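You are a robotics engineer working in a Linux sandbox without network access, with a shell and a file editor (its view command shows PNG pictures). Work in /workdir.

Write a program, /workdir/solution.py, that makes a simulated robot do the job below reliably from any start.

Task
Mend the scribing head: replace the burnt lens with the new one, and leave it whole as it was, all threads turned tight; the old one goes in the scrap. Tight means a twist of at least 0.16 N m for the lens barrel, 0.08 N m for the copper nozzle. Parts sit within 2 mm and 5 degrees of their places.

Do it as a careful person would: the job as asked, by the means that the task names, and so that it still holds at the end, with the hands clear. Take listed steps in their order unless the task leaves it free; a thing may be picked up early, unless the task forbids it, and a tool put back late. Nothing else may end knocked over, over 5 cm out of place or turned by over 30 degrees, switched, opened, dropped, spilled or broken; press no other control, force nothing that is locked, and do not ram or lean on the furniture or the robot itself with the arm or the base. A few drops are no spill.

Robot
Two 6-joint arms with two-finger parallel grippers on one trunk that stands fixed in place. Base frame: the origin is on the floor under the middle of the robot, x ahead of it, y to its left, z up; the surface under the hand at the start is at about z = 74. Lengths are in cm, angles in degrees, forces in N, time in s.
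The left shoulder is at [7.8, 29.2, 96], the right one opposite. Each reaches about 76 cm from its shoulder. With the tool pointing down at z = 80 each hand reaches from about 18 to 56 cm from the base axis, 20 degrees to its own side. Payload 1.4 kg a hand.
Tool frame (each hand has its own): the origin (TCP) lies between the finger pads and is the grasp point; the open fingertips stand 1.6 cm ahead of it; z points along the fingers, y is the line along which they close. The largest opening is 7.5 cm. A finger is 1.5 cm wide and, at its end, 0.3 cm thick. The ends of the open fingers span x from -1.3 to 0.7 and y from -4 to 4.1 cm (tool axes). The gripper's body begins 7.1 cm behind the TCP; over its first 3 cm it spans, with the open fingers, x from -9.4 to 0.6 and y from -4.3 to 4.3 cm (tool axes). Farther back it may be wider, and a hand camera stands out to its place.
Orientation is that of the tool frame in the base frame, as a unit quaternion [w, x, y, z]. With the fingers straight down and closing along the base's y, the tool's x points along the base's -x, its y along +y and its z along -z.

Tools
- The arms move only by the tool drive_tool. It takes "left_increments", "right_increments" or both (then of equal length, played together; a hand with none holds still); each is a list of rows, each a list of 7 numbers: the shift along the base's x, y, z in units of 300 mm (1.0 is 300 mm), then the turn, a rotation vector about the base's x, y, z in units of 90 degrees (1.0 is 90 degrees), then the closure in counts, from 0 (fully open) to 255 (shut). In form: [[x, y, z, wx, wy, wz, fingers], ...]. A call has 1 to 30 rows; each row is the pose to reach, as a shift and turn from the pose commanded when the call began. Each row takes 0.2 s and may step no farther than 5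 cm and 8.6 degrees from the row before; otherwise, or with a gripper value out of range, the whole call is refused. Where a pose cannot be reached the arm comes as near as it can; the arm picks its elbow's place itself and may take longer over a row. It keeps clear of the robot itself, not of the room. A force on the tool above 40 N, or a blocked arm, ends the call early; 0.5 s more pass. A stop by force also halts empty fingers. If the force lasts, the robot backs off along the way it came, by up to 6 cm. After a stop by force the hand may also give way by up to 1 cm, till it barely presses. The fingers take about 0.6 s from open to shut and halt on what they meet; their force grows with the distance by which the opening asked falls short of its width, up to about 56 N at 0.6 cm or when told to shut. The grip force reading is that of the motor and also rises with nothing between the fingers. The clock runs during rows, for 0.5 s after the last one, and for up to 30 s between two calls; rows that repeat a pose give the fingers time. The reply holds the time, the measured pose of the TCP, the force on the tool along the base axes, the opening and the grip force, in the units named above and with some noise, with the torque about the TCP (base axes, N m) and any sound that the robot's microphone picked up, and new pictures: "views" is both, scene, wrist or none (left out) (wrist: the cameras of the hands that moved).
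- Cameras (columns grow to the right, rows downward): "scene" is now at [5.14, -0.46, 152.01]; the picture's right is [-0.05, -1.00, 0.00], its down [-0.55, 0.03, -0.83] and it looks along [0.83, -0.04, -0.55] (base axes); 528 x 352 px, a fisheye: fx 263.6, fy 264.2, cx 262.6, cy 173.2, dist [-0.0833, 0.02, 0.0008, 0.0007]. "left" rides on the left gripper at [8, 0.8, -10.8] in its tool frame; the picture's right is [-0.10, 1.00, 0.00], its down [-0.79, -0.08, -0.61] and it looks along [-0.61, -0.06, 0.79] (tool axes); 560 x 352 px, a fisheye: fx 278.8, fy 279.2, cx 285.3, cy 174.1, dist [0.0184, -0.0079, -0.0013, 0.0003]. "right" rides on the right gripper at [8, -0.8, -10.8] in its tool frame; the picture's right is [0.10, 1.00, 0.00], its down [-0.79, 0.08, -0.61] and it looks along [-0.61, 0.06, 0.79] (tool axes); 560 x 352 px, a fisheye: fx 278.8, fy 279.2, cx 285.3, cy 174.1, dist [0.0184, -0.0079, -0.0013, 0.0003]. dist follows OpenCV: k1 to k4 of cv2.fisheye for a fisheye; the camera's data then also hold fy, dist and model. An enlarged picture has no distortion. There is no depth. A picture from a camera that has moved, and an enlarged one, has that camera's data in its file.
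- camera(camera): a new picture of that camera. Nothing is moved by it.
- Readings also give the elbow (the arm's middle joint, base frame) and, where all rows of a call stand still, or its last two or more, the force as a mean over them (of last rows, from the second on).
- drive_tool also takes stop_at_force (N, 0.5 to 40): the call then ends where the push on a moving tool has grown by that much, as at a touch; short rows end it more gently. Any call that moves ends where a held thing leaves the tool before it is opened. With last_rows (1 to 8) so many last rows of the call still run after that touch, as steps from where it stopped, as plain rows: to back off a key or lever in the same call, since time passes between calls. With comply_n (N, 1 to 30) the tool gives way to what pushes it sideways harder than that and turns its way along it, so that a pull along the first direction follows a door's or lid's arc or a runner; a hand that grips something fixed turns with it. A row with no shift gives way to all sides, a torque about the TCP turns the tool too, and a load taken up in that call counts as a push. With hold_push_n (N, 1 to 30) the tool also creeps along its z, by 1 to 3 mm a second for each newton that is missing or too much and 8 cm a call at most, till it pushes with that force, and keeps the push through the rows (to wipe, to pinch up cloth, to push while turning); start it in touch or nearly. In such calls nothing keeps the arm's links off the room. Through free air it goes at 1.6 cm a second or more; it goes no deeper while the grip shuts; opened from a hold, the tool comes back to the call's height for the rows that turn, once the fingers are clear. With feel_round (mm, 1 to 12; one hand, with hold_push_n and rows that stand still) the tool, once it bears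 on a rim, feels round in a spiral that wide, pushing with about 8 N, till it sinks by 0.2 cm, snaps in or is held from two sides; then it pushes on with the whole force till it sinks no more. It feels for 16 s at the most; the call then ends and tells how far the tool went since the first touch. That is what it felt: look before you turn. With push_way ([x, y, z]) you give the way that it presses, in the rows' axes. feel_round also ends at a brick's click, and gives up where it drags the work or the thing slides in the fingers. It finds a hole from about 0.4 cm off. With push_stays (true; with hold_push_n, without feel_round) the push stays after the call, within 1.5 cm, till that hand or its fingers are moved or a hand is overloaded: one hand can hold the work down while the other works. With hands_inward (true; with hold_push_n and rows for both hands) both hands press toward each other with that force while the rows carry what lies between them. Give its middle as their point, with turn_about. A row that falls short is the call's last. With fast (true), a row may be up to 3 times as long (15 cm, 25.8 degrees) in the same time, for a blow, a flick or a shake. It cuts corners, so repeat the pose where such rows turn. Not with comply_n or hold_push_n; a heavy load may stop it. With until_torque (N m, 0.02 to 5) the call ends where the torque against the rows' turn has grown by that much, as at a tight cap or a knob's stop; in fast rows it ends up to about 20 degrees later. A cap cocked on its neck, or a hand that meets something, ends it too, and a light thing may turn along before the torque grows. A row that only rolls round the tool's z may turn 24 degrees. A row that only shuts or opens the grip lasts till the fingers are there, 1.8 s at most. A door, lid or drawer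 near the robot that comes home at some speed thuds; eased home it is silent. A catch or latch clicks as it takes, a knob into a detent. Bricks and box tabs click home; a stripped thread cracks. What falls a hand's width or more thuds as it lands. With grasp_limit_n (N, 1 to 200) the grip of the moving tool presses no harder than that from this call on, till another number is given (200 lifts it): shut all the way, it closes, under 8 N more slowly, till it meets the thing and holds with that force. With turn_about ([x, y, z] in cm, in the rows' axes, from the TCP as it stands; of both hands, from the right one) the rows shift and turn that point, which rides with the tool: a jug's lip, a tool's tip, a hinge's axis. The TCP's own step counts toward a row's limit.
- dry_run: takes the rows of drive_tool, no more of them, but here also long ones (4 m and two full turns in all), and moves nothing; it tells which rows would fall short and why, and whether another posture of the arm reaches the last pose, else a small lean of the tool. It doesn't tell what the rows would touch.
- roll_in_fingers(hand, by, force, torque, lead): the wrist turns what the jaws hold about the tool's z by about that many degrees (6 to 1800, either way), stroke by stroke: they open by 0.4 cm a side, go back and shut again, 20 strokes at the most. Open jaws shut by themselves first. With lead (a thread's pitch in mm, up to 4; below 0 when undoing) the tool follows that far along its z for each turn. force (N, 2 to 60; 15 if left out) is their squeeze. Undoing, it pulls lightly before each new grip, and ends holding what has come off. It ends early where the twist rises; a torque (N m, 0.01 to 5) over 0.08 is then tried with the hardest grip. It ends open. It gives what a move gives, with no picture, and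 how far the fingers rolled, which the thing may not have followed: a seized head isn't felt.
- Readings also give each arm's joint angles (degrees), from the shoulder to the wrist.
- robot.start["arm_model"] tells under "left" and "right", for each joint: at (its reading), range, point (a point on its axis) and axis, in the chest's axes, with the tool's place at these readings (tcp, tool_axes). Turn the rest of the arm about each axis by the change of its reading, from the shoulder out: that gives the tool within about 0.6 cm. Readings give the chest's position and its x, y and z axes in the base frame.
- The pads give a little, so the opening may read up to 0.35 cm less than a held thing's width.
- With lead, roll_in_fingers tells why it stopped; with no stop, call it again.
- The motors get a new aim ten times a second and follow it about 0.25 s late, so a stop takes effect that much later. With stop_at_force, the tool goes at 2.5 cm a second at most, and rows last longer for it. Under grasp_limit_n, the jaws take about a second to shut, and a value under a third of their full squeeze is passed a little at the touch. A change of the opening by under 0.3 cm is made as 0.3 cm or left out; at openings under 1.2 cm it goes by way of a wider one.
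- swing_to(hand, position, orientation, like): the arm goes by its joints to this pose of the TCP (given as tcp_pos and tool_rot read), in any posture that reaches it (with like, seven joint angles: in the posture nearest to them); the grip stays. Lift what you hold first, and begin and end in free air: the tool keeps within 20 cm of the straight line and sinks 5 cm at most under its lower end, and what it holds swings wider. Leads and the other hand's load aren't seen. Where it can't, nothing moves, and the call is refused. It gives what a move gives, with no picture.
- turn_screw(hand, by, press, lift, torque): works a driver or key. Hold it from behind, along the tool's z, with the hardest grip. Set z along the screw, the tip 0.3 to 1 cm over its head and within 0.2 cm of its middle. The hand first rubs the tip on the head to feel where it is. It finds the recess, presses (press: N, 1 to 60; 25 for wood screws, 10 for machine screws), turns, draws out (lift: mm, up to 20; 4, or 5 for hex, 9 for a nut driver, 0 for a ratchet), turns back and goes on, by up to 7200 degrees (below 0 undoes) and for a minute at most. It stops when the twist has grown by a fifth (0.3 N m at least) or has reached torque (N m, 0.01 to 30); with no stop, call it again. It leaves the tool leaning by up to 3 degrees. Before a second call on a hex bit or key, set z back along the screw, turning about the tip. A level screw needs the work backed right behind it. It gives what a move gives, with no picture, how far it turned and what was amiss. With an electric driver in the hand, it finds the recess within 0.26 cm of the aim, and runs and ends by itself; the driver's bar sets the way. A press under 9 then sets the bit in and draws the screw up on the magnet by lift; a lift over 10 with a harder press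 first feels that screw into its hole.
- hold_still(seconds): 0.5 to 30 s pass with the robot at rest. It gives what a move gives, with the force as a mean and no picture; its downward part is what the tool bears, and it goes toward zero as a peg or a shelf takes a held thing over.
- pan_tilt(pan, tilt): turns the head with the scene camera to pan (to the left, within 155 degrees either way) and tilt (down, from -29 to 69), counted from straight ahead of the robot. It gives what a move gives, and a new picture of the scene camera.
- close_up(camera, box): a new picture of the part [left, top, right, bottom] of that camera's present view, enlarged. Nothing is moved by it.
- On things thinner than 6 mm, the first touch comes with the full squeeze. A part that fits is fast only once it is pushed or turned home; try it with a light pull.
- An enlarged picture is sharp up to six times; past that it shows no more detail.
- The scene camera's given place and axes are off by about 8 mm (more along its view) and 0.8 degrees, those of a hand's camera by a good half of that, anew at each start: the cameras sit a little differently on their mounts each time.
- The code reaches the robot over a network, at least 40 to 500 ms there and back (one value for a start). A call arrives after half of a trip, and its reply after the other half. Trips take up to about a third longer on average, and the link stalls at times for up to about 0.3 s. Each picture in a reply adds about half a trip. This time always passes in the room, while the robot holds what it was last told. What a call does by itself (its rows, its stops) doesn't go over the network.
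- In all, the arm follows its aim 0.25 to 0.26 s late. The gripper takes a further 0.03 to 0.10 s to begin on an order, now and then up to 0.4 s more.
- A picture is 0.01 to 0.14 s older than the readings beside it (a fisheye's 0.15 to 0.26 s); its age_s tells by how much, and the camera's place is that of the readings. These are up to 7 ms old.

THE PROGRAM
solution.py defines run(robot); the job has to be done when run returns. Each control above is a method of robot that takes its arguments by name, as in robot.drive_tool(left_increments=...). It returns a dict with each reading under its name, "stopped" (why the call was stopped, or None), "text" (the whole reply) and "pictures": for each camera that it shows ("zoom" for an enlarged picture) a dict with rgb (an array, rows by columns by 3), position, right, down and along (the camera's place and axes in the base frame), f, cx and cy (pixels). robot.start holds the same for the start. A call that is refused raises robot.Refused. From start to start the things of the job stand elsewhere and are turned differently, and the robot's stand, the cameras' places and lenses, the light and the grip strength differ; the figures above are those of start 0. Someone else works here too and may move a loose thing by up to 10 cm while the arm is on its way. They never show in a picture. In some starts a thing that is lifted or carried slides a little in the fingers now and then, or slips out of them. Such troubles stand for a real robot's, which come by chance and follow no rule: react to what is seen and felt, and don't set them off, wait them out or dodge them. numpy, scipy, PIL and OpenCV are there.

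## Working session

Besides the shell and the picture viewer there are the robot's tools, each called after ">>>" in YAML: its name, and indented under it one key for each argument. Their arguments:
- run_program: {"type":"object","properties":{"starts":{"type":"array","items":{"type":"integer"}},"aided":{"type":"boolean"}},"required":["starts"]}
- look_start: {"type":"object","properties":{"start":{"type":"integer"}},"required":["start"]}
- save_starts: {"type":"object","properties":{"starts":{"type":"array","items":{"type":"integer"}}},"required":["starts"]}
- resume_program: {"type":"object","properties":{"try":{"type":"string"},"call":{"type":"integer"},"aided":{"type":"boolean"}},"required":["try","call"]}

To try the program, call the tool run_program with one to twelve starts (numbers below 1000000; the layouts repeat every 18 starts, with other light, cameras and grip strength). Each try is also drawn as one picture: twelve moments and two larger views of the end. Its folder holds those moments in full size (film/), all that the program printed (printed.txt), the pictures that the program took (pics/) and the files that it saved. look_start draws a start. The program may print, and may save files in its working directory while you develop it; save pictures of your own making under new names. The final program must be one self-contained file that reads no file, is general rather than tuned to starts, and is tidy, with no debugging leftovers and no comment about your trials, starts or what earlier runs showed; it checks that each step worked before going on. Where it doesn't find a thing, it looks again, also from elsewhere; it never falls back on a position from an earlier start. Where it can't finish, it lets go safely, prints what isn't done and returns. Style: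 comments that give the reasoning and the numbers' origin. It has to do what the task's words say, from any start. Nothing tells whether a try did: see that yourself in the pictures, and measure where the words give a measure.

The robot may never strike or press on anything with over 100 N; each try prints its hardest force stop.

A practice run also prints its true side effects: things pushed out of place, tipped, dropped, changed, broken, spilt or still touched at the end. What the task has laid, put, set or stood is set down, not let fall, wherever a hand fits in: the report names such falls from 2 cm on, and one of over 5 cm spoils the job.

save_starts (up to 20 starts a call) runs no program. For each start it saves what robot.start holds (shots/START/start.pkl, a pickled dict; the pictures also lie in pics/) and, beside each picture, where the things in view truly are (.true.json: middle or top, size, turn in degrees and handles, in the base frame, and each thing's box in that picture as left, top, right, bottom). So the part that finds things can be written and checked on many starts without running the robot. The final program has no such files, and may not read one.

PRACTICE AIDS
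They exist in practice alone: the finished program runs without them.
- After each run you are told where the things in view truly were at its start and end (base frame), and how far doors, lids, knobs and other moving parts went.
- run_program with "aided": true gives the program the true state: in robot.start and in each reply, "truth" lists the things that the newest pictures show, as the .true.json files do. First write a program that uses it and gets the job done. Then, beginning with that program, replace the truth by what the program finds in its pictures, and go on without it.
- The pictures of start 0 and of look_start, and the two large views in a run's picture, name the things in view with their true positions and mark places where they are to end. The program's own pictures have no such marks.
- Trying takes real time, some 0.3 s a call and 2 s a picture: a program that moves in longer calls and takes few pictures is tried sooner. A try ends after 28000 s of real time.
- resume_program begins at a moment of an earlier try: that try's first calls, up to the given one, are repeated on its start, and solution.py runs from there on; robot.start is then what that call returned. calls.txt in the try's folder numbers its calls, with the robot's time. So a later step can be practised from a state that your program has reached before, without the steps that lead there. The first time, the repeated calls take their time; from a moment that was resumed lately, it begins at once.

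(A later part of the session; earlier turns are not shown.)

```bash
cd /workdir; cat src/g_place.py src/h_hands.py
```

```text
# ---------------------------------------------------------------- finding things and going to them

# How far a thing's pose may lie from what is expected (cm, then degrees).
STANDING = [2, 2, 0.25, 0.8, 0.8, 5]
FROM_AFAR = [2, 2, 0.05, 1, 1, 5]
FREE = [0.5, 0.5, 0.5, 3, 3, 1]
SEEN = 0.6      # the share of its outline that shows a thing: look-alikes and chance get to about 0.5


class Workplace:
    """The two arms, the things that stand on the bench, and the means to see and reach them."""

    def __init__(self, robot):
        self.robot = robot
        self.arms = [Arm(robot, side) for side in ("left", "right")]
        self.calibrated = None  # the arm by whose idea the things' places are given
        self.things = []        # those on the bench whose place is known
        self.head = self.tray = None
        self.bench = self.overview = None

    # -- moving

    @property
    def idle(self):
        return self.arms[self.arm is self.arms[0]]

    def use(self, arm):
        """Go on with this arm. Each has its own errors, and so its own idea of where things are."""
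        if arm is not self.arm:
            self.stand_back()
            self.arm = arm
            self.calibrate(self.head)

    def planner(self, opening, but=(), load=None):
        return Planner(self.arm, self.bench, [thing for thing in self.things if thing not in but], opening, load)

    def travel(self, goal):
        arm = self.arm
        stopped = arm.follow(self.planner(arm.opening, load=arm.load).route(goal, 2.0 if arm.load else 3.0))
        if stopped:
            raise Trouble(f"the hand was {stopped}")

    def withdraw(self):
        """Open the fingers and take them straight up, over the height of the whole head."""
        arm = self.arm
        arm.open_to(min(OPEN, max(arm.opening, Barrel.width) + 1.2))
        way = line(arm.aim, lifted(arm.aim, max(0, BENCH + 17.5 - arm.aim[2, 3])))
        way = list(itertools.compress(way, np.minimum.accumulate(arm.solve(way)[1]) > 0.5))
        if way:
            arm.follow(way)

    def stand_back(self, inward=0):
        """Take the hand up and out to its side, where it hides nothing from the scene camera."""
        arm = self.arm
        side = np.sign(arm.shoulder[1])
        goal = tool_pose([*(arm.shoulder + 24 * rot(UP * 20 * side)[:, 0])[:2], 101], (20 - inward) * side)
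        if self.bench:
            self.travel(goal)
        else:
            arm.move(goal, 4)

    def face(self, head, lean=15, side=0.5):
        """Bring the camera before the head. `side`, from 0 to 1, chooses among the headings within reach."""
        for hold in (holding(17, lean, 7), holding(15, lean + 12, 9), holding(13, lean + 24, 11)):
            headings, costs = self.planner(OPEN).costs(head.T, hold)
            if (costs < 3).any():
                heading = np.percentile(headings[costs < 3], 10 + 80 * side, method="nearest")
                return self.travel(held_at(head.T, hold, heading))
        raise Trouble("the head is out of reach")

    # -- looking

    def look(self, *things, margin=0.3):
        """An enlarged picture of these things from the hand."""
        if self.arm.load:
            self.arm.load.T = self.arm.T @ self.arm.load.hold
        points = np.vstack([solid for thing in things for solid in thing.solids(thing.T)])
        return self.arm.look(np.vstack([points + margin * step for step in (*np.eye(3), *-np.eye(3))]))

    def shaded(self, view, thing):
        """The view with all that stands before this thing as covers."""
        def distance(thing):
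            return norm(apply(thing.T, UP * thing.height) - view.eye)

        others = [other for other in (*self.things, self.arm.load) if other and other is not self.tray
                  and not other.holds(thing) and distance(other) < distance(thing)]
        return view.covered([solid for other in others for solid in other.solids(other.T)])

    def fit(self, view, thing, reach, slack=STANDING, yaws=(0,)):
        """Fit a thing within `reach` of its pose, and keep the new pose if it is there."""
        view = self.shaded(view, thing)
        guess = thing.guess(view, thing.T, reach, yaws)
        prior = thing.T if slack is FREE else standing(guess[:2, 3], yaw_of(guess), thing.floor)
        fit = refine(view, thing.visible, guess, slack, 0.3, prior)
        there = fit.share > SEEN and thing.genuine(view, fit.T)
        if there:
            thing.T = fit.T
        return there

    def see(self, thing, reach):
        yaws = (0, -6, 6, -12, 12) if len(thing.yaws) > 1 else (0,)
        return self.fit(self.look(thing, margin=reach), thing, reach, yaws=yaws)

    def scan(self, views, things, near=None):
        """Seek these things all over these views, and list those that are found among the bench's things.
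        Of piles that have a ring in common, the first to be found counts. Whether none is left to be found."""
        def plausible(point):
            others = [other for other in self.things if other is not thing and other is not self.tray]
            return ((near is None or norm((point - near)[:2]) < 35)
                    and all(norm((point - other.T[:3, 3])[:2]) > 2.5 for other in others)
                    and not (self.bench and self.bench.printed(view.eye, point)))

        wanted = list(things)
        for view in views:
            for thing in things:
                if thing in wanted:
                    fit = spot(view, thing, STANDING if view.eye[2] < BENCH + 55 else FROM_AFAR, plausible)
                    if fit.share > thing.sure:
                        thing.T, thing.floor = fit.T, BENCH
                        self.things += [thing] * (thing not in self.things)
                        wanted = [other for other in wanted if not thing.holds(other)]
            if not wanted:
                return True
        return False

    def scene_views(self):
        """Enlarged, overlapping pictures of the bench from the scene camera, the middle ones first."""
        for y in (-21, 21, -60, 60):
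            view = enlarge(self.robot, "scene", self.overview, cuboid(standing((46, y)), 28, 32, 0, 0), 0)
            view.T = pose([*self.bench.shift, 0]) @ view.T if self.bench else view.T
            view.covers = [cuboid(pose([SHELF[0] - 6, 0, 0]), 5, SHELF[1], SHELF[2] - 1, SHELF[2] - 1)]
            yield view

    def all_views(self, near):
        """From where the hand is; from the scene camera; and, unless the hand is carrying something, from
        up to three sides of this point and of each known thing."""
        yield self.arm.glance()
        if not self.arm.load:
            self.stand_back()
        yield from self.scene_views()
        if self.arm.load:
            return
        hold = holding(17, 5, 8)
        for point in [near] * (near is not None) + [thing.T[:3, 3] for thing in self.things]:
            headings, costs = self.planner(self.arm.opening).costs(standing(point), hold)
            headings = headings[np.isfinite(costs)]
            for heading in np.unique(np.percentile(headings, [10, 50, 90], method="nearest")) if len(headings) else ():
                self.travel(held_at(standing(point), hold, heading))
                yield self.arm.glance()

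    def seek(self, thing):
        """The head or the tray is not where it was."""
        if not self.scan(self.all_views(thing.T[:3, 3]), [thing], thing.T[:3, 3]):
            raise Trouble(f"the {thing.name} is nowhere to be seen")

    def calibrate(self, head):
        """Look at the head from several sides, to learn by how much this arm's readings are off."""
        arm, before = self.arm, head.T
        arm.open_to(OPEN)
        first = stand = 100 * len(arm.sightings)
        wanted = [(15, 0.5), (15, 1), (15, 0), (0, 0.5)]        # lean and side
        for _ in range(8):
            self.face(head, *wanted[0])
            if not arm.mount_error.any():
                arm.find_fingers()
            # At first the camera may point 6 degrees off and lie 2 cm beside its place.
            reach = 2.0 if len(wanted) < 4 else 4.5
            view = self.look(head, margin=reach / 2)
            guess = head.guess(view, head.T, reach, range(-8, 9, 4))
            fit = refine(view, head.visible, guess, [2, 2, 2, 5, 5, 5], 0.4)
            if fit.share < 0.75:
                self.seek(head)
                stand += 1
                continue
            stand += int(len(wanted) < 3 and norm(fit.T[:2, 3] - head.T[:2, 3]) > 1)
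            seen = arm.learn(view, fit, stand)
            head.T = standing(seen[:2, 3], yaw_of(seen))
            wanted.pop(0)
            if not wanted:
                break
        else:
            raise Trouble("the head can't be seen clearly from the hand")
        self.calibrated = arm
        # The scene camera errs alike for all things, unless it was the head that has been moved.
        shift = (head.T - before)[:2, 3]
        if stand == first and norm(shift) < 4:
            self.bench.shift += shift
            for thing in self.things:
                if thing is not head:
                    thing.T = pose([*shift, 0]) @ thing.T


# ---------------------------------------------------------------- gripping and carrying

LEANS = {15: 0.0, 24: 0.6, 6: 0.8, 32: 1.5, -6: 2.0, 39: 2.5, 45: 3.0}     # and their cost; at 15 the TCP is under the wrist
LIFT = 1.5              # parts are carried this far above what they come off


class Handler(Workplace):
    """Takes parts from place to place. A goal is the head, the tray, or an arm: that stands for bare
    bench where this arm can take the part up again."""

    @staticmethod
    def standoff(thing, height):
        """How far the hand backs off from a grip at this height to have its fingertips clear of the thing."""
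        return thing.height - height + 3.2

    def expect(self, thing, reach):
        """Look at a thing, and count it as lost if it is not there."""
        if not self.see(thing, reach):
            if thing is not self.head:
                self.things.remove(thing)
            raise Trouble(f"the {thing.name} is not where or as it was")

    def reach_for(self, thing, height, width, choose):
        """Bring the open fingers round a thing at this height, with the lean and heading that `choose`
        gives for its place. It is looked at from above and again between the fingers: it may have been moved."""
        arm, back = self.arm, self.standoff(thing, height)
        arm.open_to(min(OPEN, width + 2.6))
        for _ in range(5):
            lean, heading = choose()
            hold, planned = holding(height, lean), thing.T
            self.travel(backed(held_at(planned, hold, heading), back))
            self.expect(thing, 2.5)
            if norm((thing.T - planned)[:3, 3]) < 2.5:
                grip, planned = held_at(thing.T, hold, heading), thing.T
                stopped = arm.follow(line(arm.aim, backed(grip, back)) + line(backed(grip, back), grip, 1.5))
                if not stopped and self.see(thing, 0.8) and norm((thing.T - planned)[:3, 3]) < 0.8:
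                    arm.settle(held_at(thing.T, hold, heading), 0.13)
                    return hold, heading
                arm.move(backed(arm.aim, back), 2)
        raise Trouble(f"the fingers can't be brought round the {thing.name}")

    def let_go(self, thing, height, width):
        self.arm.open_to(min(OPEN, width + 1.8))
        self.arm.move(backed(self.arm.aim, self.standoff(thing, height)), 2)

    def see_load(self, view):
        """Measure how the part lies in the fingers now, since it may have slid."""
        part = self.arm.load
        if not (self.fit(view, part, 0.4, FREE) or self.fit(view, part, 1.5, FREE)):
            return False
        part.hold = inv(self.arm.T) @ part.T
        return True

    # -- planning

    def places(self, part, goal):
        """Poses at which a part could be put, with their costs."""
        if goal is self.head:
            return [(0.0, goal.place(part))]
        if goal is self.tray:
            # 2 cm off its middle, the opening fingers still clear its walls.
            return [(0.2 * norm(xy), goal.T @ pose([*xy, TRAY_FLOOR])) for xy in itertools.product((-2, 0, 2), repeat=2)]
        # On bare bench, handy for the arms, and with room for the hand beside each other thing.
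        xy = self.head.T[:2, 3] + np.mgrid[-28:29:2, -28:29:2].reshape(2, -1).T
        room = self.bench.at(self.bench.room, xy)
        costs = np.where(room > 3.2, 0.4 * np.maximum(0, 5.5 - room), np.inf)
        costs += 0.08 * np.linalg.norm(xy - self.head.T[:2, 3], axis=1)
        for arm in {self.arm, goal}:
            costs += 0.2 * np.maximum(0, np.abs(np.linalg.norm(xy - arm.shoulder[:2], axis=1) - 36) - 9)
        for thing in self.things:
            if thing is self.head or not thing.holds(part) or thing.seat(part) > 0:
                apart = np.linalg.norm(xy - thing.T[:2, 3], axis=1)
                costs += np.where(apart > thing.posts()[0][0] + 4.5, 0.35 * np.maximum(0, 13 - apart), np.inf)
        return [(costs[i], standing(xy[i])) for i in np.argsort(costs)[:24:2] if np.isfinite(costs[i])]

    def rise(self, part, goal):
        """From how high a part is lowered to its place."""
        return LIFT + (part.depth if goal is self.head else TRAY_H - TRAY_FLOOR if goal is self.tray else 0.5)

    def best_place(self, part, hold, goal):
        """The cost, pose and heading of the best way to put a part down with this hold."""
        planner, best = self.planner(part.width + 1.8, but=(part, goal)), (np.inf, None, None)
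        for cost, place in sorted(self.places(part, goal), key=lambda each: each[0]):
            if cost < best[0]:
                more, heading = planner.best(place, hold, self.standoff(part, part.grip_height), self.rise(part, goal))
                best = (cost + more, place, heading) if cost + more < best[0] else best
        return best

    def owner(self, part):
        """The thing on the bench that a part belongs to."""
        return next(thing for thing in self.things if thing.holds(part))

    def best_grip(self, part, goal):
        """The cost, lean and heading of the best grip on a part that also suits where it is to go."""
        owner = self.owner(part)
        height = owner.seat(part) + part.grip_height
        planner, best = self.planner(part.width + 2.6, but=[owner]), (np.inf, None, None)
        for lean, cost in LEANS.items():
            more, heading = planner.best(owner.T, holding(height, lean), self.standoff(owner, height), self.rise(part, owner))
            # From a flatter hand the camera can't line a part up with its seat.
            if cost + more < best[0] and (lean < 35 or goal is not self.head):
                cost += more + self.best_place(part, holding(part.grip_height, lean), goal)[0]
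                best = (cost, lean, heading) if cost < best[0] else best
        return best

    # -- doing

    def pick(self, part, goal):
        """Take a part off the head, a pile or the bench."""
        arm, owner = self.arm, self.owner(part)

        def choose():
            cost, lean, heading = self.best_grip(part, goal)
            if np.isinf(cost):
                raise Trouble(f"the {part.name} is out of reach")
            return lean, heading

        self.reach_for(owner, owner.seat(part) + part.grip_height, part.width, choose)
        part.T = owner.T @ spin(0, owner.seat(part))
        if not arm.squeeze(part.grip_force, part.width):
            raise Trouble(f"the fingers did not shut on the {part.name}")
        start, rest = arm.aim, owner is self.head or owner.seat(part) > 0
        if rest:
            owner.give(part)
        else:
            self.things.remove(owner)
        arm.load, part.hold = part, inv(arm.T) @ part.T
        if rest:
            arm.move(lifted(start, 1.0), 0.4)
            if self.came_along(owner, part):
                arm.move(start, 0.4)
                owner.take(part)
                self.let_go(owner, owner.seat(part) + part.grip_height, part.width)
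                if part is self.head.barrel:
                    self.head.thread.undone -= 360
                raise Trouble(f"the {owner.name} came along with the {part.name}")
        arm.move(lifted(start, self.rise(part, owner)), 0.8)

    def came_along(self, owner, part):
        """With a part lifted by a centimetre: whether what it stood on has risen with it."""
        view, before = self.look(owner, part), owner.T
        self.see_load(view)
        risen = self.fit(view, owner, 1.2, FREE) and owner.T[2, 3] > before[2, 3] + 0.5
        owner.T = before
        return risen

    def set_down(self, part, goal):
        """Stand the held part in the tray or on the bench."""
        arm = self.arm
        for _ in range(4):
            _, place, heading = self.best_place(part, part.hold, goal)
            if place is None:
                raise Trouble(f"there is no place to set the {part.name} down")
            self.travel(held_at(lifted(place, self.rise(part, goal)), part.hold, heading))
            view = self.look(part, margin=2.5)
            self.see_load(view)
            if goal is self.tray:
                planned = goal.T
                if not self.see(goal, 2.5):
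                    self.seek(goal)
                elif norm((goal.T - planned)[:3, 3]) < 3:
                    place = goal.T @ inv(planned) @ place
                    break
            else:
                # Since the bench was mapped, something may have been moved to this very place.
                ground = apply(place, np.vstack([arc("dark", radius, 0.4, 16)[:, :3] for radius in (1, 2, 3)]))
                view = view.covered(part.solids(part.T))
                if sum(view.values(view.coloured(colour), ground).sum() for colour in HUES) < 5:
                    break
                self.bench.occupy(place[:2, 3])
        else:
            raise Trouble(f"no free place for the {part.name} is to be seen")
        # Down till it bears: the force reading's noise is 1.5 N.
        for height in (0.7, -0.25, -0.55, -0.85):
            arm.move(held_at(lifted(place, height), part.hold, heading), 1.0 if height > 0 else 0.3, rest=1 + (height < 0))
            if arm.force[2] > 4 and height < 0:
                break
        part.T, part.floor = place, BENCH + TRAY_FLOOR * (goal is self.tray)
        self.things.append(part)
        self.let_go(part, part.grip_height, part.width)
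        self.expect(part, 1.0)

    def see_head(self, view):
        return self.fit(view, self.head, 0.6) or self.fit(view, self.head, 2.5, yaws=range(-12, 13, 6))

    def off_seat(self, part):
        """Look at the held part over the head. Its shift from its seat, or None if either is not seen."""
        view = self.look(self.head, part)
        return (part.T - self.head.place(part))[:3, 3] if self.see_load(view) and self.see_head(view) else None

    def check_head(self, view):
        """Whether the head carries just what it is thought to. Notes whether the topmost part is askew."""
        head = self.head
        if not self.see_head(view):
            return False
        if head.top:
            # The base alone tells where the part belongs.
            self.fit(view.covered(head.top.solids(head.place(head.top))), head, 0.3)
            part = head.barrel or Pile(head.rings[-1:])
            part.T = head.place(part)
            if not self.fit(view, part, 0.6, FREE):
                return False
            shift = (part.T - head.place(part))[:3, 3]
            head.askew = max(norm(shift[:2]), abs(shift[2])) > 0.25 or angle_between(part.T[:3, 2], UP) > 4
            return norm(shift) < 0.8
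        return True

    def put_on(self, part):
        """Put the held part on the head: line it up just above by sight, lower it, and see that it sits."""
        arm, head = self.arm, self.head

        def above(height):
            return held_at(lifted(head.place(part), height), part.hold, heading)

        for _ in range(4):
            _, place, heading = self.best_place(part, part.hold, head)
            if place is None:
                raise Trouble("the head is out of reach")
            self.travel(above(self.rise(part, head)))
            if self.off_seat(part) is None:
                self.seek(head)
            elif norm((head.place(part) - place)[:3, 3]) < 3:
                break
        else:
            raise Trouble(f"the {part.name} and the head can't be seen together")
        for _ in range(4):
            arm.move(above(part.depth + 0.3), 0.6)
            for _ in range(4):
                off = self.off_seat(part)
                if off is None or norm(off[:2]) < 0.1:
                    break
                arm.move(nudge(arm.aim, 0.7 * gap(above(part.depth + 0.3), arm.T)))
            start, drop = arm.aim, arm.T[2, 3] - above(0)[2, 3]
            for height in np.arange(part.depth - 0.7, 0.5, -2.2):
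                arm.move(lifted(start, height - drop), 0.5)
                if arm.lag[2] > 0.4:
                    break
            else:
                arm.move(lifted(start, -0.2 - drop), 0.2, rest=2)
                off = self.off_seat(part)
                if off is not None and off[2] < 0.17 and norm(off[:2]) < 0.25:
                    break
            arm.move(start, 0.5)
        else:
            raise Trouble(f"the {part.name} won't go on to its seat")
        head.take(part)
        self.let_go(part, part.grip_height, part.width)
        if not self.check_head(self.look(head)) or head.askew:
            raise Trouble(f"the {part.name} does not seem to sit right")

    def carry(self, part, goal):
        """With the arm at work if it can, else with the other; failing that, only as far as a handier place."""
        working = self.arm
        nearest = goal if goal in self.arms else min(self.arms, key=lambda arm: arm.distance(goal.T[:3, 3]))
        options = [(0, working, goal), (4, working, nearest), (4, self.idle, goal), (8, self.idle, nearest)]
        best = (np.inf, working, goal)
        for cost, arm, target in options:
            if cost < best[0]:
                self.arm = arm      # on trial
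                cost += self.best_grip(part, target)[0]
                best = (cost, arm, target) if cost < best[0] else best
        self.arm = working
        _, arm, goal = best
        self.use(arm)
        self.pick(part, goal)
        if goal is self.head:
            self.put_on(part)
        else:
            self.set_down(part, goal)
```

```bash
cd /workdir; cat src/i_wrench.py src/j_job.py src/z_run.py; cat dev/mk.sh dev/r1.py dev/r2.py dev/trace.py dev/dbg.py
```

```text
# ---------------------------------------------------------------- threads

class Wrench:
    """The fingers round a thread of the head, turning it in strokes: `sense` is 1 to undo it, -1 to do it up.
    The head stands loose, so the hand presses it down: each newton lets it withstand 0.05 N m more."""

    def __init__(self, handler, thread, sense):
        self.handler, self.thread, self.sense = handler, thread, sense
        self.arm, self.head = handler.arm, handler.head
        self.ends = None        # the headings at which a stroke begins and ends
        self.middle = None      # one between them, at which the hand can back off
        self.stiffness = None   # N per cm, of the arm when it presses down here
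        self.hold, self.heading = handler.reach_for(self.head, thread.height, thread.width, self.choose)

    def choose(self):
        """The lean that allows the longest stroke, and the heading at which to come down."""
        head, height = self.head, self.thread.height
        planner, best = self.handler.planner(self.thread.width + 1.6, but=[head]), None
        for lean in (15, 24, 32, 6):
            hold = holding(height, lean)
            headings, costs = planner.costs(head.T, hold)
            labels, count = ndimage.label(costs < 3)
            hovers = planner.costs(head.T, hold, self.handler.standoff(head, height))[1] < 3
            for label in range(1, count + 1):
                run, starts = headings[labels == label][::self.sense], headings[(labels == label) & hovers][::self.sense]
                if len(starts) and (best is None or len(run) > best[0] + 3):
                    best, self.ends, self.middle = (len(run), lean, starts[0]), run[[0, -1]], starts[len(starts) // 2]
        if best is None:
            raise Trouble("the head is out of reach")
        return best[1:]

    @property
    def room(self):
        """Degrees left in this stroke."""
        return self.sense * (self.ends[1] - self.heading)

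    def turn(self, heading, press=0.0, step=15, **options):
        """Turn the hand about the head's axis, pressing with so many newtons."""
        axis, start = lifted(self.head.T, -press / (self.stiffness or 20)), self.heading
        headings = np.linspace(start, heading, int(np.ceil(abs(heading - start) / step)) + 1)
        stopped = self.arm.follow([held_at(axis, self.hold, each) for each in headings], fast=step > 8, **options)
        self.heading = self.ends.mean() + wrap(heading_of(self.arm.T) - self.ends.mean()) if stopped else heading
        return stopped

    def stroke(self, angle, press, step=15, **options):
        """Turn the thread on by this angle, or as far as the stroke goes."""
        start = self.heading
        self.turn(np.clip(start + self.sense * angle, *sorted(self.ends)), press, step, **options)
        self.thread.undone += self.heading - start

    def grip(self):
        if not self.arm.squeeze(56, self.thread.width):
            raise Trouble(f"the fingers did not shut on the {self.thread.name}")
        if self.stiffness is None:
            self.turn(self.heading, 12, rest=2)
            self.stiffness = np.clip(20 * self.arm.force[2] / 12, 10, 30)

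    def release(self, heading):
        """Open, turn to this heading and centre the fingers anew. What the head has turned along, the thread has not."""
        head = self.head
        self.arm.open_to(self.thread.width + 1.6)
        self.turn(heading, step=20)
        view, yaw = self.handler.look(head), yaw_of(head.T)
        if not (self.handler.fit(view, head, 0.8, yaws=range(-15, 16, 5)) or self.handler.fit(view, head, 1.5, yaws=range(-90, 90, 5))):
            raise Trouble("the head can't be seen between the fingers")
        dragged = wrap(yaw_of(head.T) - yaw, 180)
        head.dragged += dragged
        self.thread.undone -= dragged
        self.arm.settle(held_at(head.T, self.hold, heading), 0.13)

    def twist(self):
        """Turn on in steps till the wrist twice reads the thread's torque; whether it does within this stroke."""
        torque, press = self.thread.torque, self.thread.press
        self.turn(self.heading, press, rest=2)
        start = self.heading
        while self.room > 1:
            # The wrist winds up by 0.15 N m a degree, and a thread draws tight over some 15 degrees.
            loose = self.arm.moment[2] < 0.4 * torque and abs(self.heading - start) > 4
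            self.stroke(7 if loose else torque / 0.3, press, 8)
            if self.arm.moment[2] > torque:
                self.turn(self.heading, press, rest=0)
                if self.arm.moment[2] > torque:
                    return True
        return False

    def leave(self):
        self.handler.let_go(self.head, self.thread.height, self.thread.width)


# ---------------------------------------------------------------- the job

class Job(Handler):
    """Each step is chosen from where the parts are known to be. So after any trouble it is enough to
    empty the hand and see anew where they are."""

    WHOLE = [NEW, *ABOVE_LENS]

    def __init__(self, robot):
        super().__init__(robot)
        self.barrel = Barrel()
        self.head, self.tray = Head([BURNT, *ABOVE_LENS], self.barrel), Tray()
        self.unsure = False     # whether the head has to be inspected
        self.mishap = None      # where the hand was at the last trouble

    # -- knowing where things are

    def survey(self):
        """Find the head and map the bench round it, then the other things, and learn the nearer arm's errors."""
        def side_views():
            for arm in self.arms:
                self.arm = arm
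                self.stand_back(inward=65)
                view = arm.glance()
                self.stand_back()
                yield view

        for arm in self.arms:
            self.arm = arm
            self.stand_back()
        self.overview = View(self.robot.pan_tilt(pan=0, tilt=62)["pictures"]["scene"])
        first, second = itertools.tee(self.scene_views())
        if not self.scan(itertools.chain(first, side_views()), [self.head]):
            raise Trouble("the head is nowhere to be seen")
        self.bench = Bench(self.overview, self.head)
        self.scan(second, self.missing())
        self.arm = min(self.arms, key=lambda arm: arm.distance(self.head.T[:3, 3]))

    def missing(self):
        """The things whose place is not known. Rings come as all the piles that they might form, the tallest first."""
        piles = {(lens, *ABOVE_LENS)[low:high] for lens in (BURNT, NEW) for low, high in itertools.combinations(range(5), 2)}
        things = [self.tray, self.barrel, *map(Pile, sorted(piles, key=lambda rings: (-len(rings), rings)))]
        return [thing for thing in things if not any(known.holds(thing) for known in self.things)]

    def find_missing(self):
        if not self.scan(self.all_views(self.mishap), self.missing(), self.mishap):
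            raise Trouble(f"the {self.missing()[-1].name} is nowhere to be seen")

    def inspect(self):
        """See what is on the head: a part that was lost may have landed there, or one may have been knocked off."""
        head = self.head
        rings, barrel = head.rings, head.barrel
        lost = [thing.rings for thing in self.missing() if thing.rings and (thing.rings[0] in ABOVE_LENS) == bool(rings)]
        states = [(rings, self.barrel)] * (self.barrel not in self.things)
        states += [(rings + more, None) for more in lost] + [(rings[:count], None) for count in range(len(rings), -1, -1)]
        for side in (0.5, 0.2, 0.8):
            head.barrel = self.barrel       # the picture has to hold the tallest that the head may be
            self.face(head, side=side)
            view = self.look(head, margin=1.5)
            for head.rings, head.barrel in states:
                if self.check_head(view):
                    self.unsure = False
                    return
            head.rings, head.barrel = rings, barrel
            self.seek(head)
        raise Trouble("the head can't be seen clearly")

    # -- the threads

    def wrench(self, thread, sense):
        self.use(min(self.arms, key=lambda arm: arm.distance(self.head.T[:3, 3]) - 6 * (arm is self.arm)))
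        return Wrench(self, thread, sense)

    def unscrew(self):
        """Breaking the thread loose takes 0.25 N m, turning it on 0.05. It is turned 70 degrees beyond its end."""
        thread = self.head.thread
        wrench = self.wrench(thread, 1)
        for strokes in range(20):
            wrench.grip()
            if not strokes:
                wrench.stroke(30, 18, 5)
            wrench.stroke(THREAD + 70 - thread.undone, 11)
            last = thread.undone > THREAD + 50
            wrench.release(wrench.middle if last else wrench.ends[0])
            if last and thread.undone > THREAD + 30:
                return wrench.leave()
        raise Trouble("the barrel does not come loose")

    def tighten(self, thread):
        """Run a thread down by count, and feel for its seat over the last 50 degrees."""
        head, wrench = self.head, self.wrench(thread, -1)
        for _ in range(20):
            wrench.grip()
            if thread.undone > 51:
                wrench.stroke(thread.undone - 50, 11, until_torque=0.35)
            tight = wrench.room > 1 and wrench.twist()
            wrench.release(wrench.middle if tight else wrench.ends[0])
            if tight and thread.undone > 200:
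                # That far from home, the barrel has jammed: it has to come off and go on anew.
                head.askew = True
                return wrench.leave()
            if tight and abs(head.dragged) > 12:
                # The whole head is turned back as it stood, with its weight off the bench, and tried again.
                wrench.grip()
                wrench.stroke(head.dragged, -3, 5)
                wrench.release(wrench.middle)
            elif tight:
                thread.tight = True
                return wrench.leave()
            elif thread.undone < -720:
                break
        raise Trouble(f"the {thread.name} does not come tight")

    # -- the order of work

    def scrapped(self):
        return self.tray in self.things and any(
            BURNT in thing.rings and np.abs(apply(inv(self.tray.T), thing.T[:3, 3])[:2]).max() < TRAY_HALF - 1
            for thing in self.things)

    def undone(self):
        head = self.head
        return [words for words, done in (
            ("the new lens is not in the head", NEW in head.rings),
            ("the head is not whole", head.rings == self.WHOLE and head.barrel and not head.askew),
            ("the threads are not tight", head.thread.tight and head.nozzle.tight),
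            ("the burnt lens has not been seen in the scrap", self.scrapped())) if not done]

    def step(self):
        """Do the next thing that is to be done."""
        arm, head = self.arm, self.head
        right = next((level for level, ring in enumerate(head.rings) if ring != self.WHOLE[level]), len(head.rings))
        if not self.bench:
            self.survey()
        elif arm.load:
            self.set_down(arm.load, arm)
        elif arm is not self.calibrated:
            self.calibrate(head)
        elif self.unsure:
            self.withdraw()
            self.inspect()
        elif self.missing():
            self.find_missing()
        elif head.barrel and (head.askew or right < len(self.WHOLE)):
            head.thread.tight = False
            if head.thread.undone < THREAD:
                self.unscrew()
            else:
                self.unsure = head.askew
                self.carry(self.barrel, arm)
        elif head.askew:
            self.unsure = True
            self.carry(Pile(head.rings[-1:]), arm)
        elif right < len(head.rings):
            # The rings are lifted off the burnt lens only on the bench. There it slides aside if they
            # rub on it, while in the collar it would be tipped out.
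            self.carry(Pile(head.rings[right:]), arm)
        elif right < len(self.WHOLE):
            rings = self.owner(Pile([self.WHOLE[right]])).rings
            self.carry(Pile(rings[rings.index(self.WHOLE[right]):]), head)
        elif not head.barrel:
            head.thread.undone = THREAD
            self.carry(self.barrel, head)
        elif not (head.thread.tight and head.nozzle.tight):
            self.tighten(head.nozzle if head.thread.tight else head.thread)
        else:
            self.carry(Pile([BURNT]), self.tray)

    def leave(self):
        """Set down what may still be held, at worst right where the hand is, and take the hand away."""
        arm, troubles = self.arm, (Trouble, self.robot.Refused)
        with contextlib.suppress(*troubles):
            if arm.load:
                self.set_down(arm.load, arm)
        with contextlib.suppress(*troubles):
            if arm.load:
                arm.move(lifted(arm.aim, BENCH - 0.5 - (arm.T @ arm.load.hold)[2, 3]), 0.4, stop_at_force=10)
        for act in (self.withdraw, self.stand_back):
            with contextlib.suppress(*troubles):
                act()

    def work(self):
        # Without trouble the job takes a dozen steps.
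        troubles = 0
        for _ in range(80):
            if not self.undone() or troubles == 12:
                break
            try:
                self.step()
            except (Trouble, self.robot.Refused) as trouble:
                print(f"Trouble: {trouble}.")
                troubles += 1
                self.unsure, self.mishap = True, self.arm.T[:3, 3]
        self.leave()
        print("Not finished: " + "; ".join(self.undone()) + "." if self.undone() else "The head is mended.")


def run(robot):
    Job(robot).work()
#!/bin/bash
# usage: mk.sh experiment.py
cd /workdir; cat src/[a-y]_*.py dev/dbg.py "$@" > solution.py; python3 -c "import ast;ast.parse(open('/workdir/solution.py').read())"
def run(robot):
    traced(robot,lambda robot:Job(robot).work())
# drops parts on purpose, to practise recovery
def run(robot):
    rng=np.random.default_rng(int(abs(robot.start['left_joint angles'][0]*1000+robot.start['left_contact_force'][0]*10))+SEED)
    done=set(); first=FIRST[rng.integers(len(FIRST))]; order=[]
    _travel=Workplace.travel
    def travel(self,goal):
        arm=self.arm; key=arm.load and (arm.load.name,len(self.head.rings),NEW in self.head.rings)
        if key and key not in order: order.append(key)
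        if not key or key in done or order.index(key)<first or len(done)>=MAXDROP: return _travel(self,goal)
        done.add(key); spy=SPY[0]; real=spy._r
        class R:
            def __getattr__(s,n): return getattr(real,n)
            def drive_tool(s,**k):
                spy._r=real; nm=arm.side+'_increments'; rows=[list(r) for r in k[nm]]; n=int(rng.integers(0,len(rows)-1))
                rows=(rows+rows[-1:]*6)[:n+3]; w=int(255*(1-(arm.load.width+0.45)/OPEN))
                for r in rows[n:]: r[6]=w
                rows+=[rows[-1][:6]+[w]]*2+[rows[-1][:6]+[255]]*4
                k[nm]=rows[:30]; r=real.drive_tool(**k); r['stopped']='the held thing left the tool'
                print('DROP',len(LOG),key[0],'row',n,'of',len(k[nm]),'from',(arm.command[2,3]+30*rows[n][2]-arm.T[2,3]+(arm.T@arm.load.hold)[2,3]-BENCH).round(1))
                return r
        spy._r=R(); before=arm.load
        try: return _travel(self,goal)
        except Trouble:
            spy.truth.clear(); spy.close_up(camera='scene',box=[150,60,380,220]); arm.glance()
            print('   ','; '.join(f"{n[:8]} z{t['centre'][2]} t{t['tilt']}" for n,t in spy.truth.items() if 'centre' in t and any(w in n for w in('lens','ring','window')) and 'coaster' not in n)); raise
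    Workplace.travel=travel
    _find=Job.find_missing
    def find(self):
        try: _find(self)
        except Trouble as e: raise RuntimeError(str(e))
    Job.find_missing=find
    traced(robot,lambda robot:Job(robot).work())
# ---- development tracing
import functools, traceback, sys
DBG=open('dbg.txt','w',buffering=1); DEPTH=[0]; SPY=[None]
def say(*a): print(f'{len(LOG)-1:4d}'+' '*(1+DEPTH[0]),*a,file=DBG)
def _nm(a): return ' '.join(x.name for x in a if hasattr(x,'name'))
def _wrap(cls,name,after=None,quiet=False):
    f=getattr(cls,name)
    def g(self,*a,**k):
        if not quiet: say(name,_nm(a),'t',SPY[0].last.get('clock')); DEPTH[0]+=1
        try: r=f(self,*a,**k)
        except Trouble as e:
            if not quiet: say('!!',e)
            raise
        finally:
            if not quiet: DEPTH[0]-=1
        if after: after(self,r,*a,**k)
        return r
    setattr(cls,name,g)
def _truth(job,*a,**k):
    say('  TRUE','; '.join(f"{n} {t['centre']} y{t['yaw']:.0f} t{t['tilt']}" for n,t in SPY[0].truth.items() if 'centre' in t and any(w in n for w in('head','lens','ring','window')) and 'coaster' not in n))
_refine=refine; LASTFIT=[None]
def refine(*a,**k):
    LASTFIT[0]=_refine(*a,**k); return LASTFIT[0]
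_fit=Workplace.fit; FITS=[]
def fit(self,view,thing,reach,*a,**k):
    T0=thing.T; r=_fit(self,view,thing,reach,*a,**k); f=LASTFIT[0]
    v=self.shaded(view,thing)
    say('fit',thing.name,f'{f.share:.2f}','d',gap(f.T,T0),'at',f.T[:3,3],*(('genuine',thing.genuine(v,f.T)) if isinstance(thing,Pile) else ()))
    FITS.append((len(LOG)-1,thing.name,f.share,v.T,thing.visible(v,f.T),f.T,T0,v.covers,(list(thing.rings),bool(getattr(thing,'barrel',0))),getattr(thing,'rim',0)))
    return r
Workplace.fit=fit
def _sent(arm,r,rows,**k):
    if r or 'short' in arm.reply['text'] or 'sound' in arm.reply['text'] or 'heard' in arm.reply['text']: say('TEXT',[l for l in arm.reply['text'].split('\n') if l and not l.startswith(('left_','right_','chest','head pan','clock','left joints','right joints'))])
_wrap(Arm,'send',_sent,True)
def _followed(arm,r,poses,**k):
    if norm(gap(arm.read,arm.command)[:3])>0.3 or abs(arm.force[2])>3.5 or abs(arm.moment[2])>0.12 or k.get('rest',1)>1 or r: say('lag',gap(arm.read,arm.command),'F',arm.force,'M',arm.moment[2],'hd',round(heading_of(arm.T),1),'z',arm.T[2,3].round(2))
_wrap(Arm,'follow',_followed,True)
_wrap(Arm,'squeeze',lambda arm,r,*a:say('squeeze',a,r,arm.opening),True)
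_wrap(Arm,'find_fingers',lambda arm,r:say('fingers',r,arm.mount_error),True)
_wrap(Arm,'learn',lambda arm,r,v,f,s:say('learn',f'{f.share:.2f}',s,'pred',gap(r,f.T),'at',r[:3,3],'trust',arm.trust),True)
_wrap(Planner,'route',lambda p,r,goal,step:say('route',len(r),'to',goal[:3,3],'hd',round(heading_of(goal)),'lean',round(angle_between(goal[:3,2],-UP)),'clear',p.clearance(r).min().round(1)),True)
_wrap(Wrench,'release',lambda w,r,h:say('release: undone',round(w.thread.undone),'dragged',round(w.head.dragged),'k',w.stiffness),True)
_wrap(Wrench,'twist',lambda w,r:say('twist',r,'undone',round(w.thread.undone)),True)
_wrap(Job,'came_along',lambda j,r,o,p:say('along',r),True)
_wrap(Job,'off_seat',lambda j,r,p:say('off',r),True)
_wrap(Job,'check_head',lambda j,r,v:say('check',r,[x[:3] for x in j.head.rings],bool(j.head.barrel),'askew',j.head.askew),True)
_wrap(Workplace,'scan',lambda j,r,v,things,*a:say('scan',r,[(t.name,len(t.rings),t.T[:3,3].round(1).tolist()) for t in things if t in j.things]),True)
for _n in 'survey calibrate seek pick set_down put_on unscrew tighten inspect find_missing leave'.split():
    if hasattr(Job,_n): _wrap(Job,_n,None if _n in('seek','calibrate','pick') else _truth)
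def traced(robot,main,**k):
    robot=SPY[0]=Spy(robot,**k)
    try: main(robot)
    except Exception: 
        print('FAILED',traceback.format_exc().strip().split('\n')[-1][-150:]); say(' < '.join(f'{f.name}:{f.lineno}' for f in traceback.extract_tb(sys.exc_info()[2])[::-1] if f.name!='g'),sys.exc_info()[1])
    finally: save(); pickle.dump(FITS,open('fits.pkl','wb'))
# ---- development only
import pickle, time
np.set_printoptions(suppress=True, linewidth=200, precision=2)
LOG=[]
class Spy:
    def __init__(s, robot, run=None, upto=0):
        import glob
        s._old=pickle.load(open(glob.glob(f'/workdir/runs/{run:03d}_*/log.pkl')[0],'rb'))[:upto+1] if run else []
        s._r=robot; s.start=s._old[0][2] if run else robot.start; s.Refused=robot.Refused; s.last=s.start; s.truth={}
        s._note('start',{},s.start)
    def _note(s,n,k,r):
        LOG.append((n,k,r)); s.last=r
        for t in r.get('truth',[]) or []: s.truth[t['name']]=t
    def __getattr__(s,n):
        f=getattr(s._r,n)
        def call(**k):
            if len(LOG)<len(s._old):
                assert s._old[len(LOG)][0]==n,(len(LOG),n,s._old[len(LOG)][0])
                r=s._old[len(LOG)][2]
            else: r=f(**k)
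            s._note(n,k,r); return r
        return call
def save(): pickle.dump(LOG,open('log.pkl','wb'))
def show(arm,tag=''):
    r=arm.reply
    extra=[l for l in r['text'].split('\n') if l and not l.startswith(('left','right','chest','head pan','clock'))]
    print(f"[{len(LOG)-1}] {tag} t {r['clock']} T {arm.T[:3,3]} hd {heading_of(arm.T):.1f} lag {gap(arm.read,arm.command)} F {arm.force} M {arm.moment} open {arm.opening} g {r[arm.side+'_grip_force']} stop {r['stopped']} {extra or ''}")
def tr(robot,*names):
    for k,t in robot.truth.items():
        if any(n in k for n in names) and 'centre' in t: print('     TRUE',k,t['centre'],t['size'],'yaw',t['yaw'],'tilt',t['tilt'],t['foot_top_z'])
```

```bash
cd /workdir; grep -n -B12 -A3 '!!' runs/021_start103/dbg.txt | cut -c1-220 | head -90
```

```text
209- 216   lag [ 0.09  0.03  0.6  -0.38 -0.53  1.69] F [-2.6  1.7 14.7] M 0.21 hd 15.6 z 83.46
210- 217   lag [ 0.08  0.    0.62 -0.23 -0.34  1.59] F [-2.8  0.5 12.5] M 0.23 hd 14.0 z 83.48
211- 218   lag [ 0.08 -0.    0.6  -0.23 -0.3   1.81] F [-2.9  2.3 15.3] M 0.31 hd 12.7 z 83.46
212- 219   lag [ 0.1   0.02  0.6  -0.41 -0.28  3.17] F [-2.  -0.5 15.7] M 0.52 hd 12.6 z 83.46
213- 220   lag [ 0.1   0.02  0.6  -0.41 -0.28  3.17] F [-1.87 -0.19 15.88] M 0.5 hd 12.6 z 83.46
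214- 220   twist True undone -7
215- 223   fit head 0.98 d [ 0.18 -0.01  0.02 -0.45  0.16 -0.43] at [36.68  6.63 74.11]
216- 224   release: undone -7 dragged -2 k 17.866666666666667
217- 226    TRUE scribing head [38.0, 6.8, 76.6] y-41 t0; lens [38.0, 6.8, 79.7] y-161 t0; lens barrel [38.0, 6.8, 82.7] y28 t0; spacer ring [38.0, 7.1, 81.1] y-39 t0; cover window [38.0, 7.1, 82.5] y-39 t0; gas ring [38
218- 226  tighten nozzle t 349.6
219- 227   route 12 to [35.76  5.59 92.63] hd 51 lean 15 clear 2.5
220- 229   fit head 1.00 d [-0.06 -0.01 -0.02  0.25 -0.01 -0.38] at [36.62  6.62 74.1 ]
221: 229   !! a pose is out of the left arm's reach
222- 231  inspect  t 357.1
223- 231   route 12 to [30.83 11.   92.06] hd -37 lean 15 clear 2.3
224- 233   fit head 0.99 d [ 0.09  0.08 -0.06 -0.22  0.1   0.15] at [36.71  6.69 74.04]
225- 233   fit head 0.99 d [ 0.   -0.   -0.01 -0.03  0.11 -0.01] at [36.71  6.69 74.03]
226- 233   fit barrel 1.00 d [-0.01  0.01  0.01  0.07 -0.11  0.  ] at [36.71  6.71 78.34]
227- 233   check True ['new', 'spa', 'cov', 'gas'] True askew False
228- 233    TRUE scribing head [38.0, 6.8, 76.6] y-41 t0; lens [38.0, 6.8, 79.7] y-161 t0; lens barrel [38.0, 6.8, 82.7] y28 t0; spacer ring [38.0, 7.1, 81.1] y-39 t0; cover window [38.0, 7.1, 82.5] y-39 t0; gas ring [38
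229- 233  tighten nozzle t None
230- 234   route 12 to [35.86  5.65 92.55] hd 51 lean 15 clear 2.3
231- 236   fit head 1.00 d [-0.06 -0.03  0.09  0.26 -0.21 -0.06] at [36.65  6.66 74.12]
232: 236   !! a pose is out of the left arm's reach
233- 238  inspect  t 368.4
234- 238   route 12 to [30.85 11.03 92.09] hd -37 lean 15 clear 2.3
235- 240   fit head 0.99 d [ 0.11  0.04 -0.05 -0.19  0.02  0.28] at [36.76  6.7  74.07]
236- 240   fit head 0.99 d [ 0.   -0.01 -0.01 -0.09  0.04 -0.01] at [36.76  6.69 74.06]
237- 240   fit barrel 1.00 d [-0.01  0.01  0.02  0.15 -0.06  0.  ] at [36.75  6.72 78.38]
238- 240   check True ['new', 'spa', 'cov', 'gas'] True askew False
239- 240    TRUE scribing head [38.0, 6.8, 76.6] y-41 t0; lens [38.0, 6.8, 79.7] y-161 t0; lens barrel [38.0, 6.8, 82.7] y28 t0; spacer ring [38.0, 7.1, 81.1] y-39 t0; cover window [38.0, 7.1, 82.5] y-39 t0; gas ring [38
240- 240  tighten nozzle t None
241- 241   route 12 to [35.87  5.66 92.58] hd 51 lean 15 clear 2.3
242- 243   fit head 1.00 d [-0.13 -0.07  0.01  0.27 -0.02 -0.39] at [36.63  6.62 74.07]
243: 243   !! a pose is out of the left arm's reach
244- 245  inspect  t 379.9
245- 245   route 12 to [30.85 11.   92.04] hd -37 lean 15 clear 2.3
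246- 247   fit head 0.99 d [ 0.13  0.12 -0.03 -0.17  0.01  0.42] at [36.76  6.74 74.05]
247- 247   fit head 0.99 d [ 0.   -0.   -0.    0.    0.05 -0.01] at [36.76  6.74 74.04]
248- 247   fit barrel 1.00 d [-0.01  0.01 -0.    0.11  0.01  0.  ] at [36.75  6.76 78.34]
249- 247   check True ['new', 'spa', 'cov', 'gas'] True askew False
250- 247    TRUE scribing head [38.0, 6.8, 76.6] y-41 t0; lens [38.0, 6.8, 79.7] y-161 t0; lens barrel [38.0, 6.8, 82.7] y28 t0; spacer ring [38.0, 7.1, 81.1] y-39 t0; cover window [38.0, 7.1, 82.5] y-39 t0; gas ring [38
251- 247  tighten nozzle t None
252- 248   route 12 to [35.88  5.67 92.56] hd 51 lean 15 clear 2.3
253- 250   fit head 1.00 d [-0.08 -0.08  0.07  0.08 -0.11 -0.29] at [36.68  6.66 74.11]
254: 250   !! a pose is out of the left arm's reach
255- 252  inspect  t 391.4
256- 252   route 12 to [30.87 11.06 92.07] hd -37 lean 15 clear 2.3
257- 254   fit head 1.00 d [ 0.03  0.08 -0.09 -0.05  0.05  0.24] at [36.71  6.74 74.02]
258- 254   fit head 1.00 d [ 0.   -0.   -0.01 -0.04  0.06 -0.01] at [36.72  6.73 74.01]
259- 254   fit barrel 1.00 d [-0.02  0.02  0.03  0.06 -0.1   0.  ] at [36.7   6.76 78.34]
260- 254   check True ['new', 'spa', 'cov', 'gas'] True askew False
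261- 254    TRUE scribing head [38.0, 6.8, 76.6] y-41 t0; lens [38.0, 6.8, 79.7] y-161 t0; lens barrel [38.0, 6.8, 82.7] y28 t0; spacer ring [38.0, 7.1, 81.1] y-39 t0; cover window [38.0, 7.1, 82.5] y-39 t0; gas ring [38
262- 254  tighten nozzle t None
263- 255   route 12 to [35.84  5.67 92.52] hd 51 lean 15 clear 2.4
264- 257   fit head 1.00 d [ 0.02 -0.15  0.09  0.11 -0.15 -0.27] at [36.74  6.58 74.1 ]
265: 257   !! a pose is out of the left arm's reach
266- 259  inspect  t 403.1
267- 259   route 12 to [30.93 10.98 92.05] hd -37 lean 15 clear 2.3
268- 261   fit head 1.00 d [ 0.05  0.12 -0.03 -0.06  0.03  0.15] at [36.79  6.7  74.06]
269- 261   fit head 1.00 d [ 0.   -0.01 -0.01 -0.06 -0.   -0.01] at [36.79  6.7  74.05]
270- 261   fit barrel 1.00 d [-0.01  0.01  0.01  0.13  0.02  0.  ] at [36.77  6.71 78.36]
271- 261   check True ['new', 'spa', 'cov', 'gas'] True askew False
272- 261    TRUE scribing head [38.0, 6.8, 76.6] y-41 t0; lens [38.0, 6.8, 79.7] y-161 t0; lens barrel [38.0, 6.8, 82.7] y28 t0; spacer ring [38.0, 7.1, 81.1] y-39 t0; cover window [38.0, 7.1, 82.5] y-39 t0; gas ring [38
273- 261  tighten nozzle t None
274- 262   route 12 to [35.87  5.64 92.57] hd 51 lean 15 clear 2.3
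275- 264   fit head 1.00 d [-0.16 -0.06  0.04  0.2   0.02 -0.17] at [36.63  6.63 74.09]
276: 264   !! a pose is out of the left arm's reach
277- 266  inspect  t 414.8
278- 266   route 12 to [30.84 11.01 92.06] hd -37 lean 15 clear 2.3
279- 268   fit head 0.99 d [ 0.12  0.09 -0.03 -0.2   0.03  0.3 ] at [36.75  6.73 74.06]
280- 268   fit head 0.99 d [ 0.01 -0.01 -0.01 -0.03  0.02 -0.01] at [36.76  6.72 74.04]
281- 268   fit barrel 1.00 d [-0.02  0.02  0.03  0.09 -0.05  0.  ] at [36.74  6.75 78.37]
282- 268   check True ['new', 'spa', 'cov', 'gas'] True askew False
283- 268    TRUE scribing head [38.0, 6.8, 76.6] y-41 t0; lens [38.0, 6.8, 79.7] y-161 t0; lens barrel [38.0, 6.8, 82.7] y28 t0; spacer ring [38.0, 7.1, 81.1] y-39 t0; cover window [38.0, 7.1, 82.5] y-39 t0; gas ring [38
284- 268  tighten nozzle t None
285- 269   route 12 to [35.86  5.67 92.56] hd 51 lean 15 clear 2.3
286- 271   fit head 1.00 d [-0.13 -0.09  0.08  0.18 -0.1  -0.09] at [36.63  6.62 74.13]
287: 271   !! a pose is out of the left arm's reach
288- 273  inspect  t 426.4
289- 273   route 12 to [30.83 11.01 92.08] hd -37 lean 15 clear 2.3
290- 275   fit head 1.00 d [ 0.15  0.11 -0.07 -0.14  0.07  0.17] at [36.79  6.73 74.06]
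291- 275   fit head 0.99 d [ 0.01 -0.01 -0.01 -0.06 -0.03 -0.01] at [36.8   6.73 74.05]
292- 275   fit barrel 1.00 d [-0.02  0.02  0.02  0.13  0.07  0.  ] at [36.77  6.76 78.37]
293- 275   check True ['new', 'spa', 'cov', 'gas'] True askew False
294- 275    TRUE scribing head [38.0, 6.8, 76.6] y-41 t0; lens [38.0, 6.8, 79.7] y-161 t0; lens barrel [38.0, 6.8, 82.7] y28 t0; spacer ring [38.0, 7.1, 81.1] y-39 t0; cover window [38.0, 7.1, 82.5] y-39 t0; gas ring [38
295- 275  tighten nozzle t None
296- 276   route 12 to [35.89  5.68 92.56] hd 51 lean 15 clear 2.4
297- 278   fit head 1.00 d [-0.18 -0.09  0.06  0.25  0.01 -0.4 ] at [36.61  6.64 74.11]
298: 278   !! a pose is out of the left arm's reach
```

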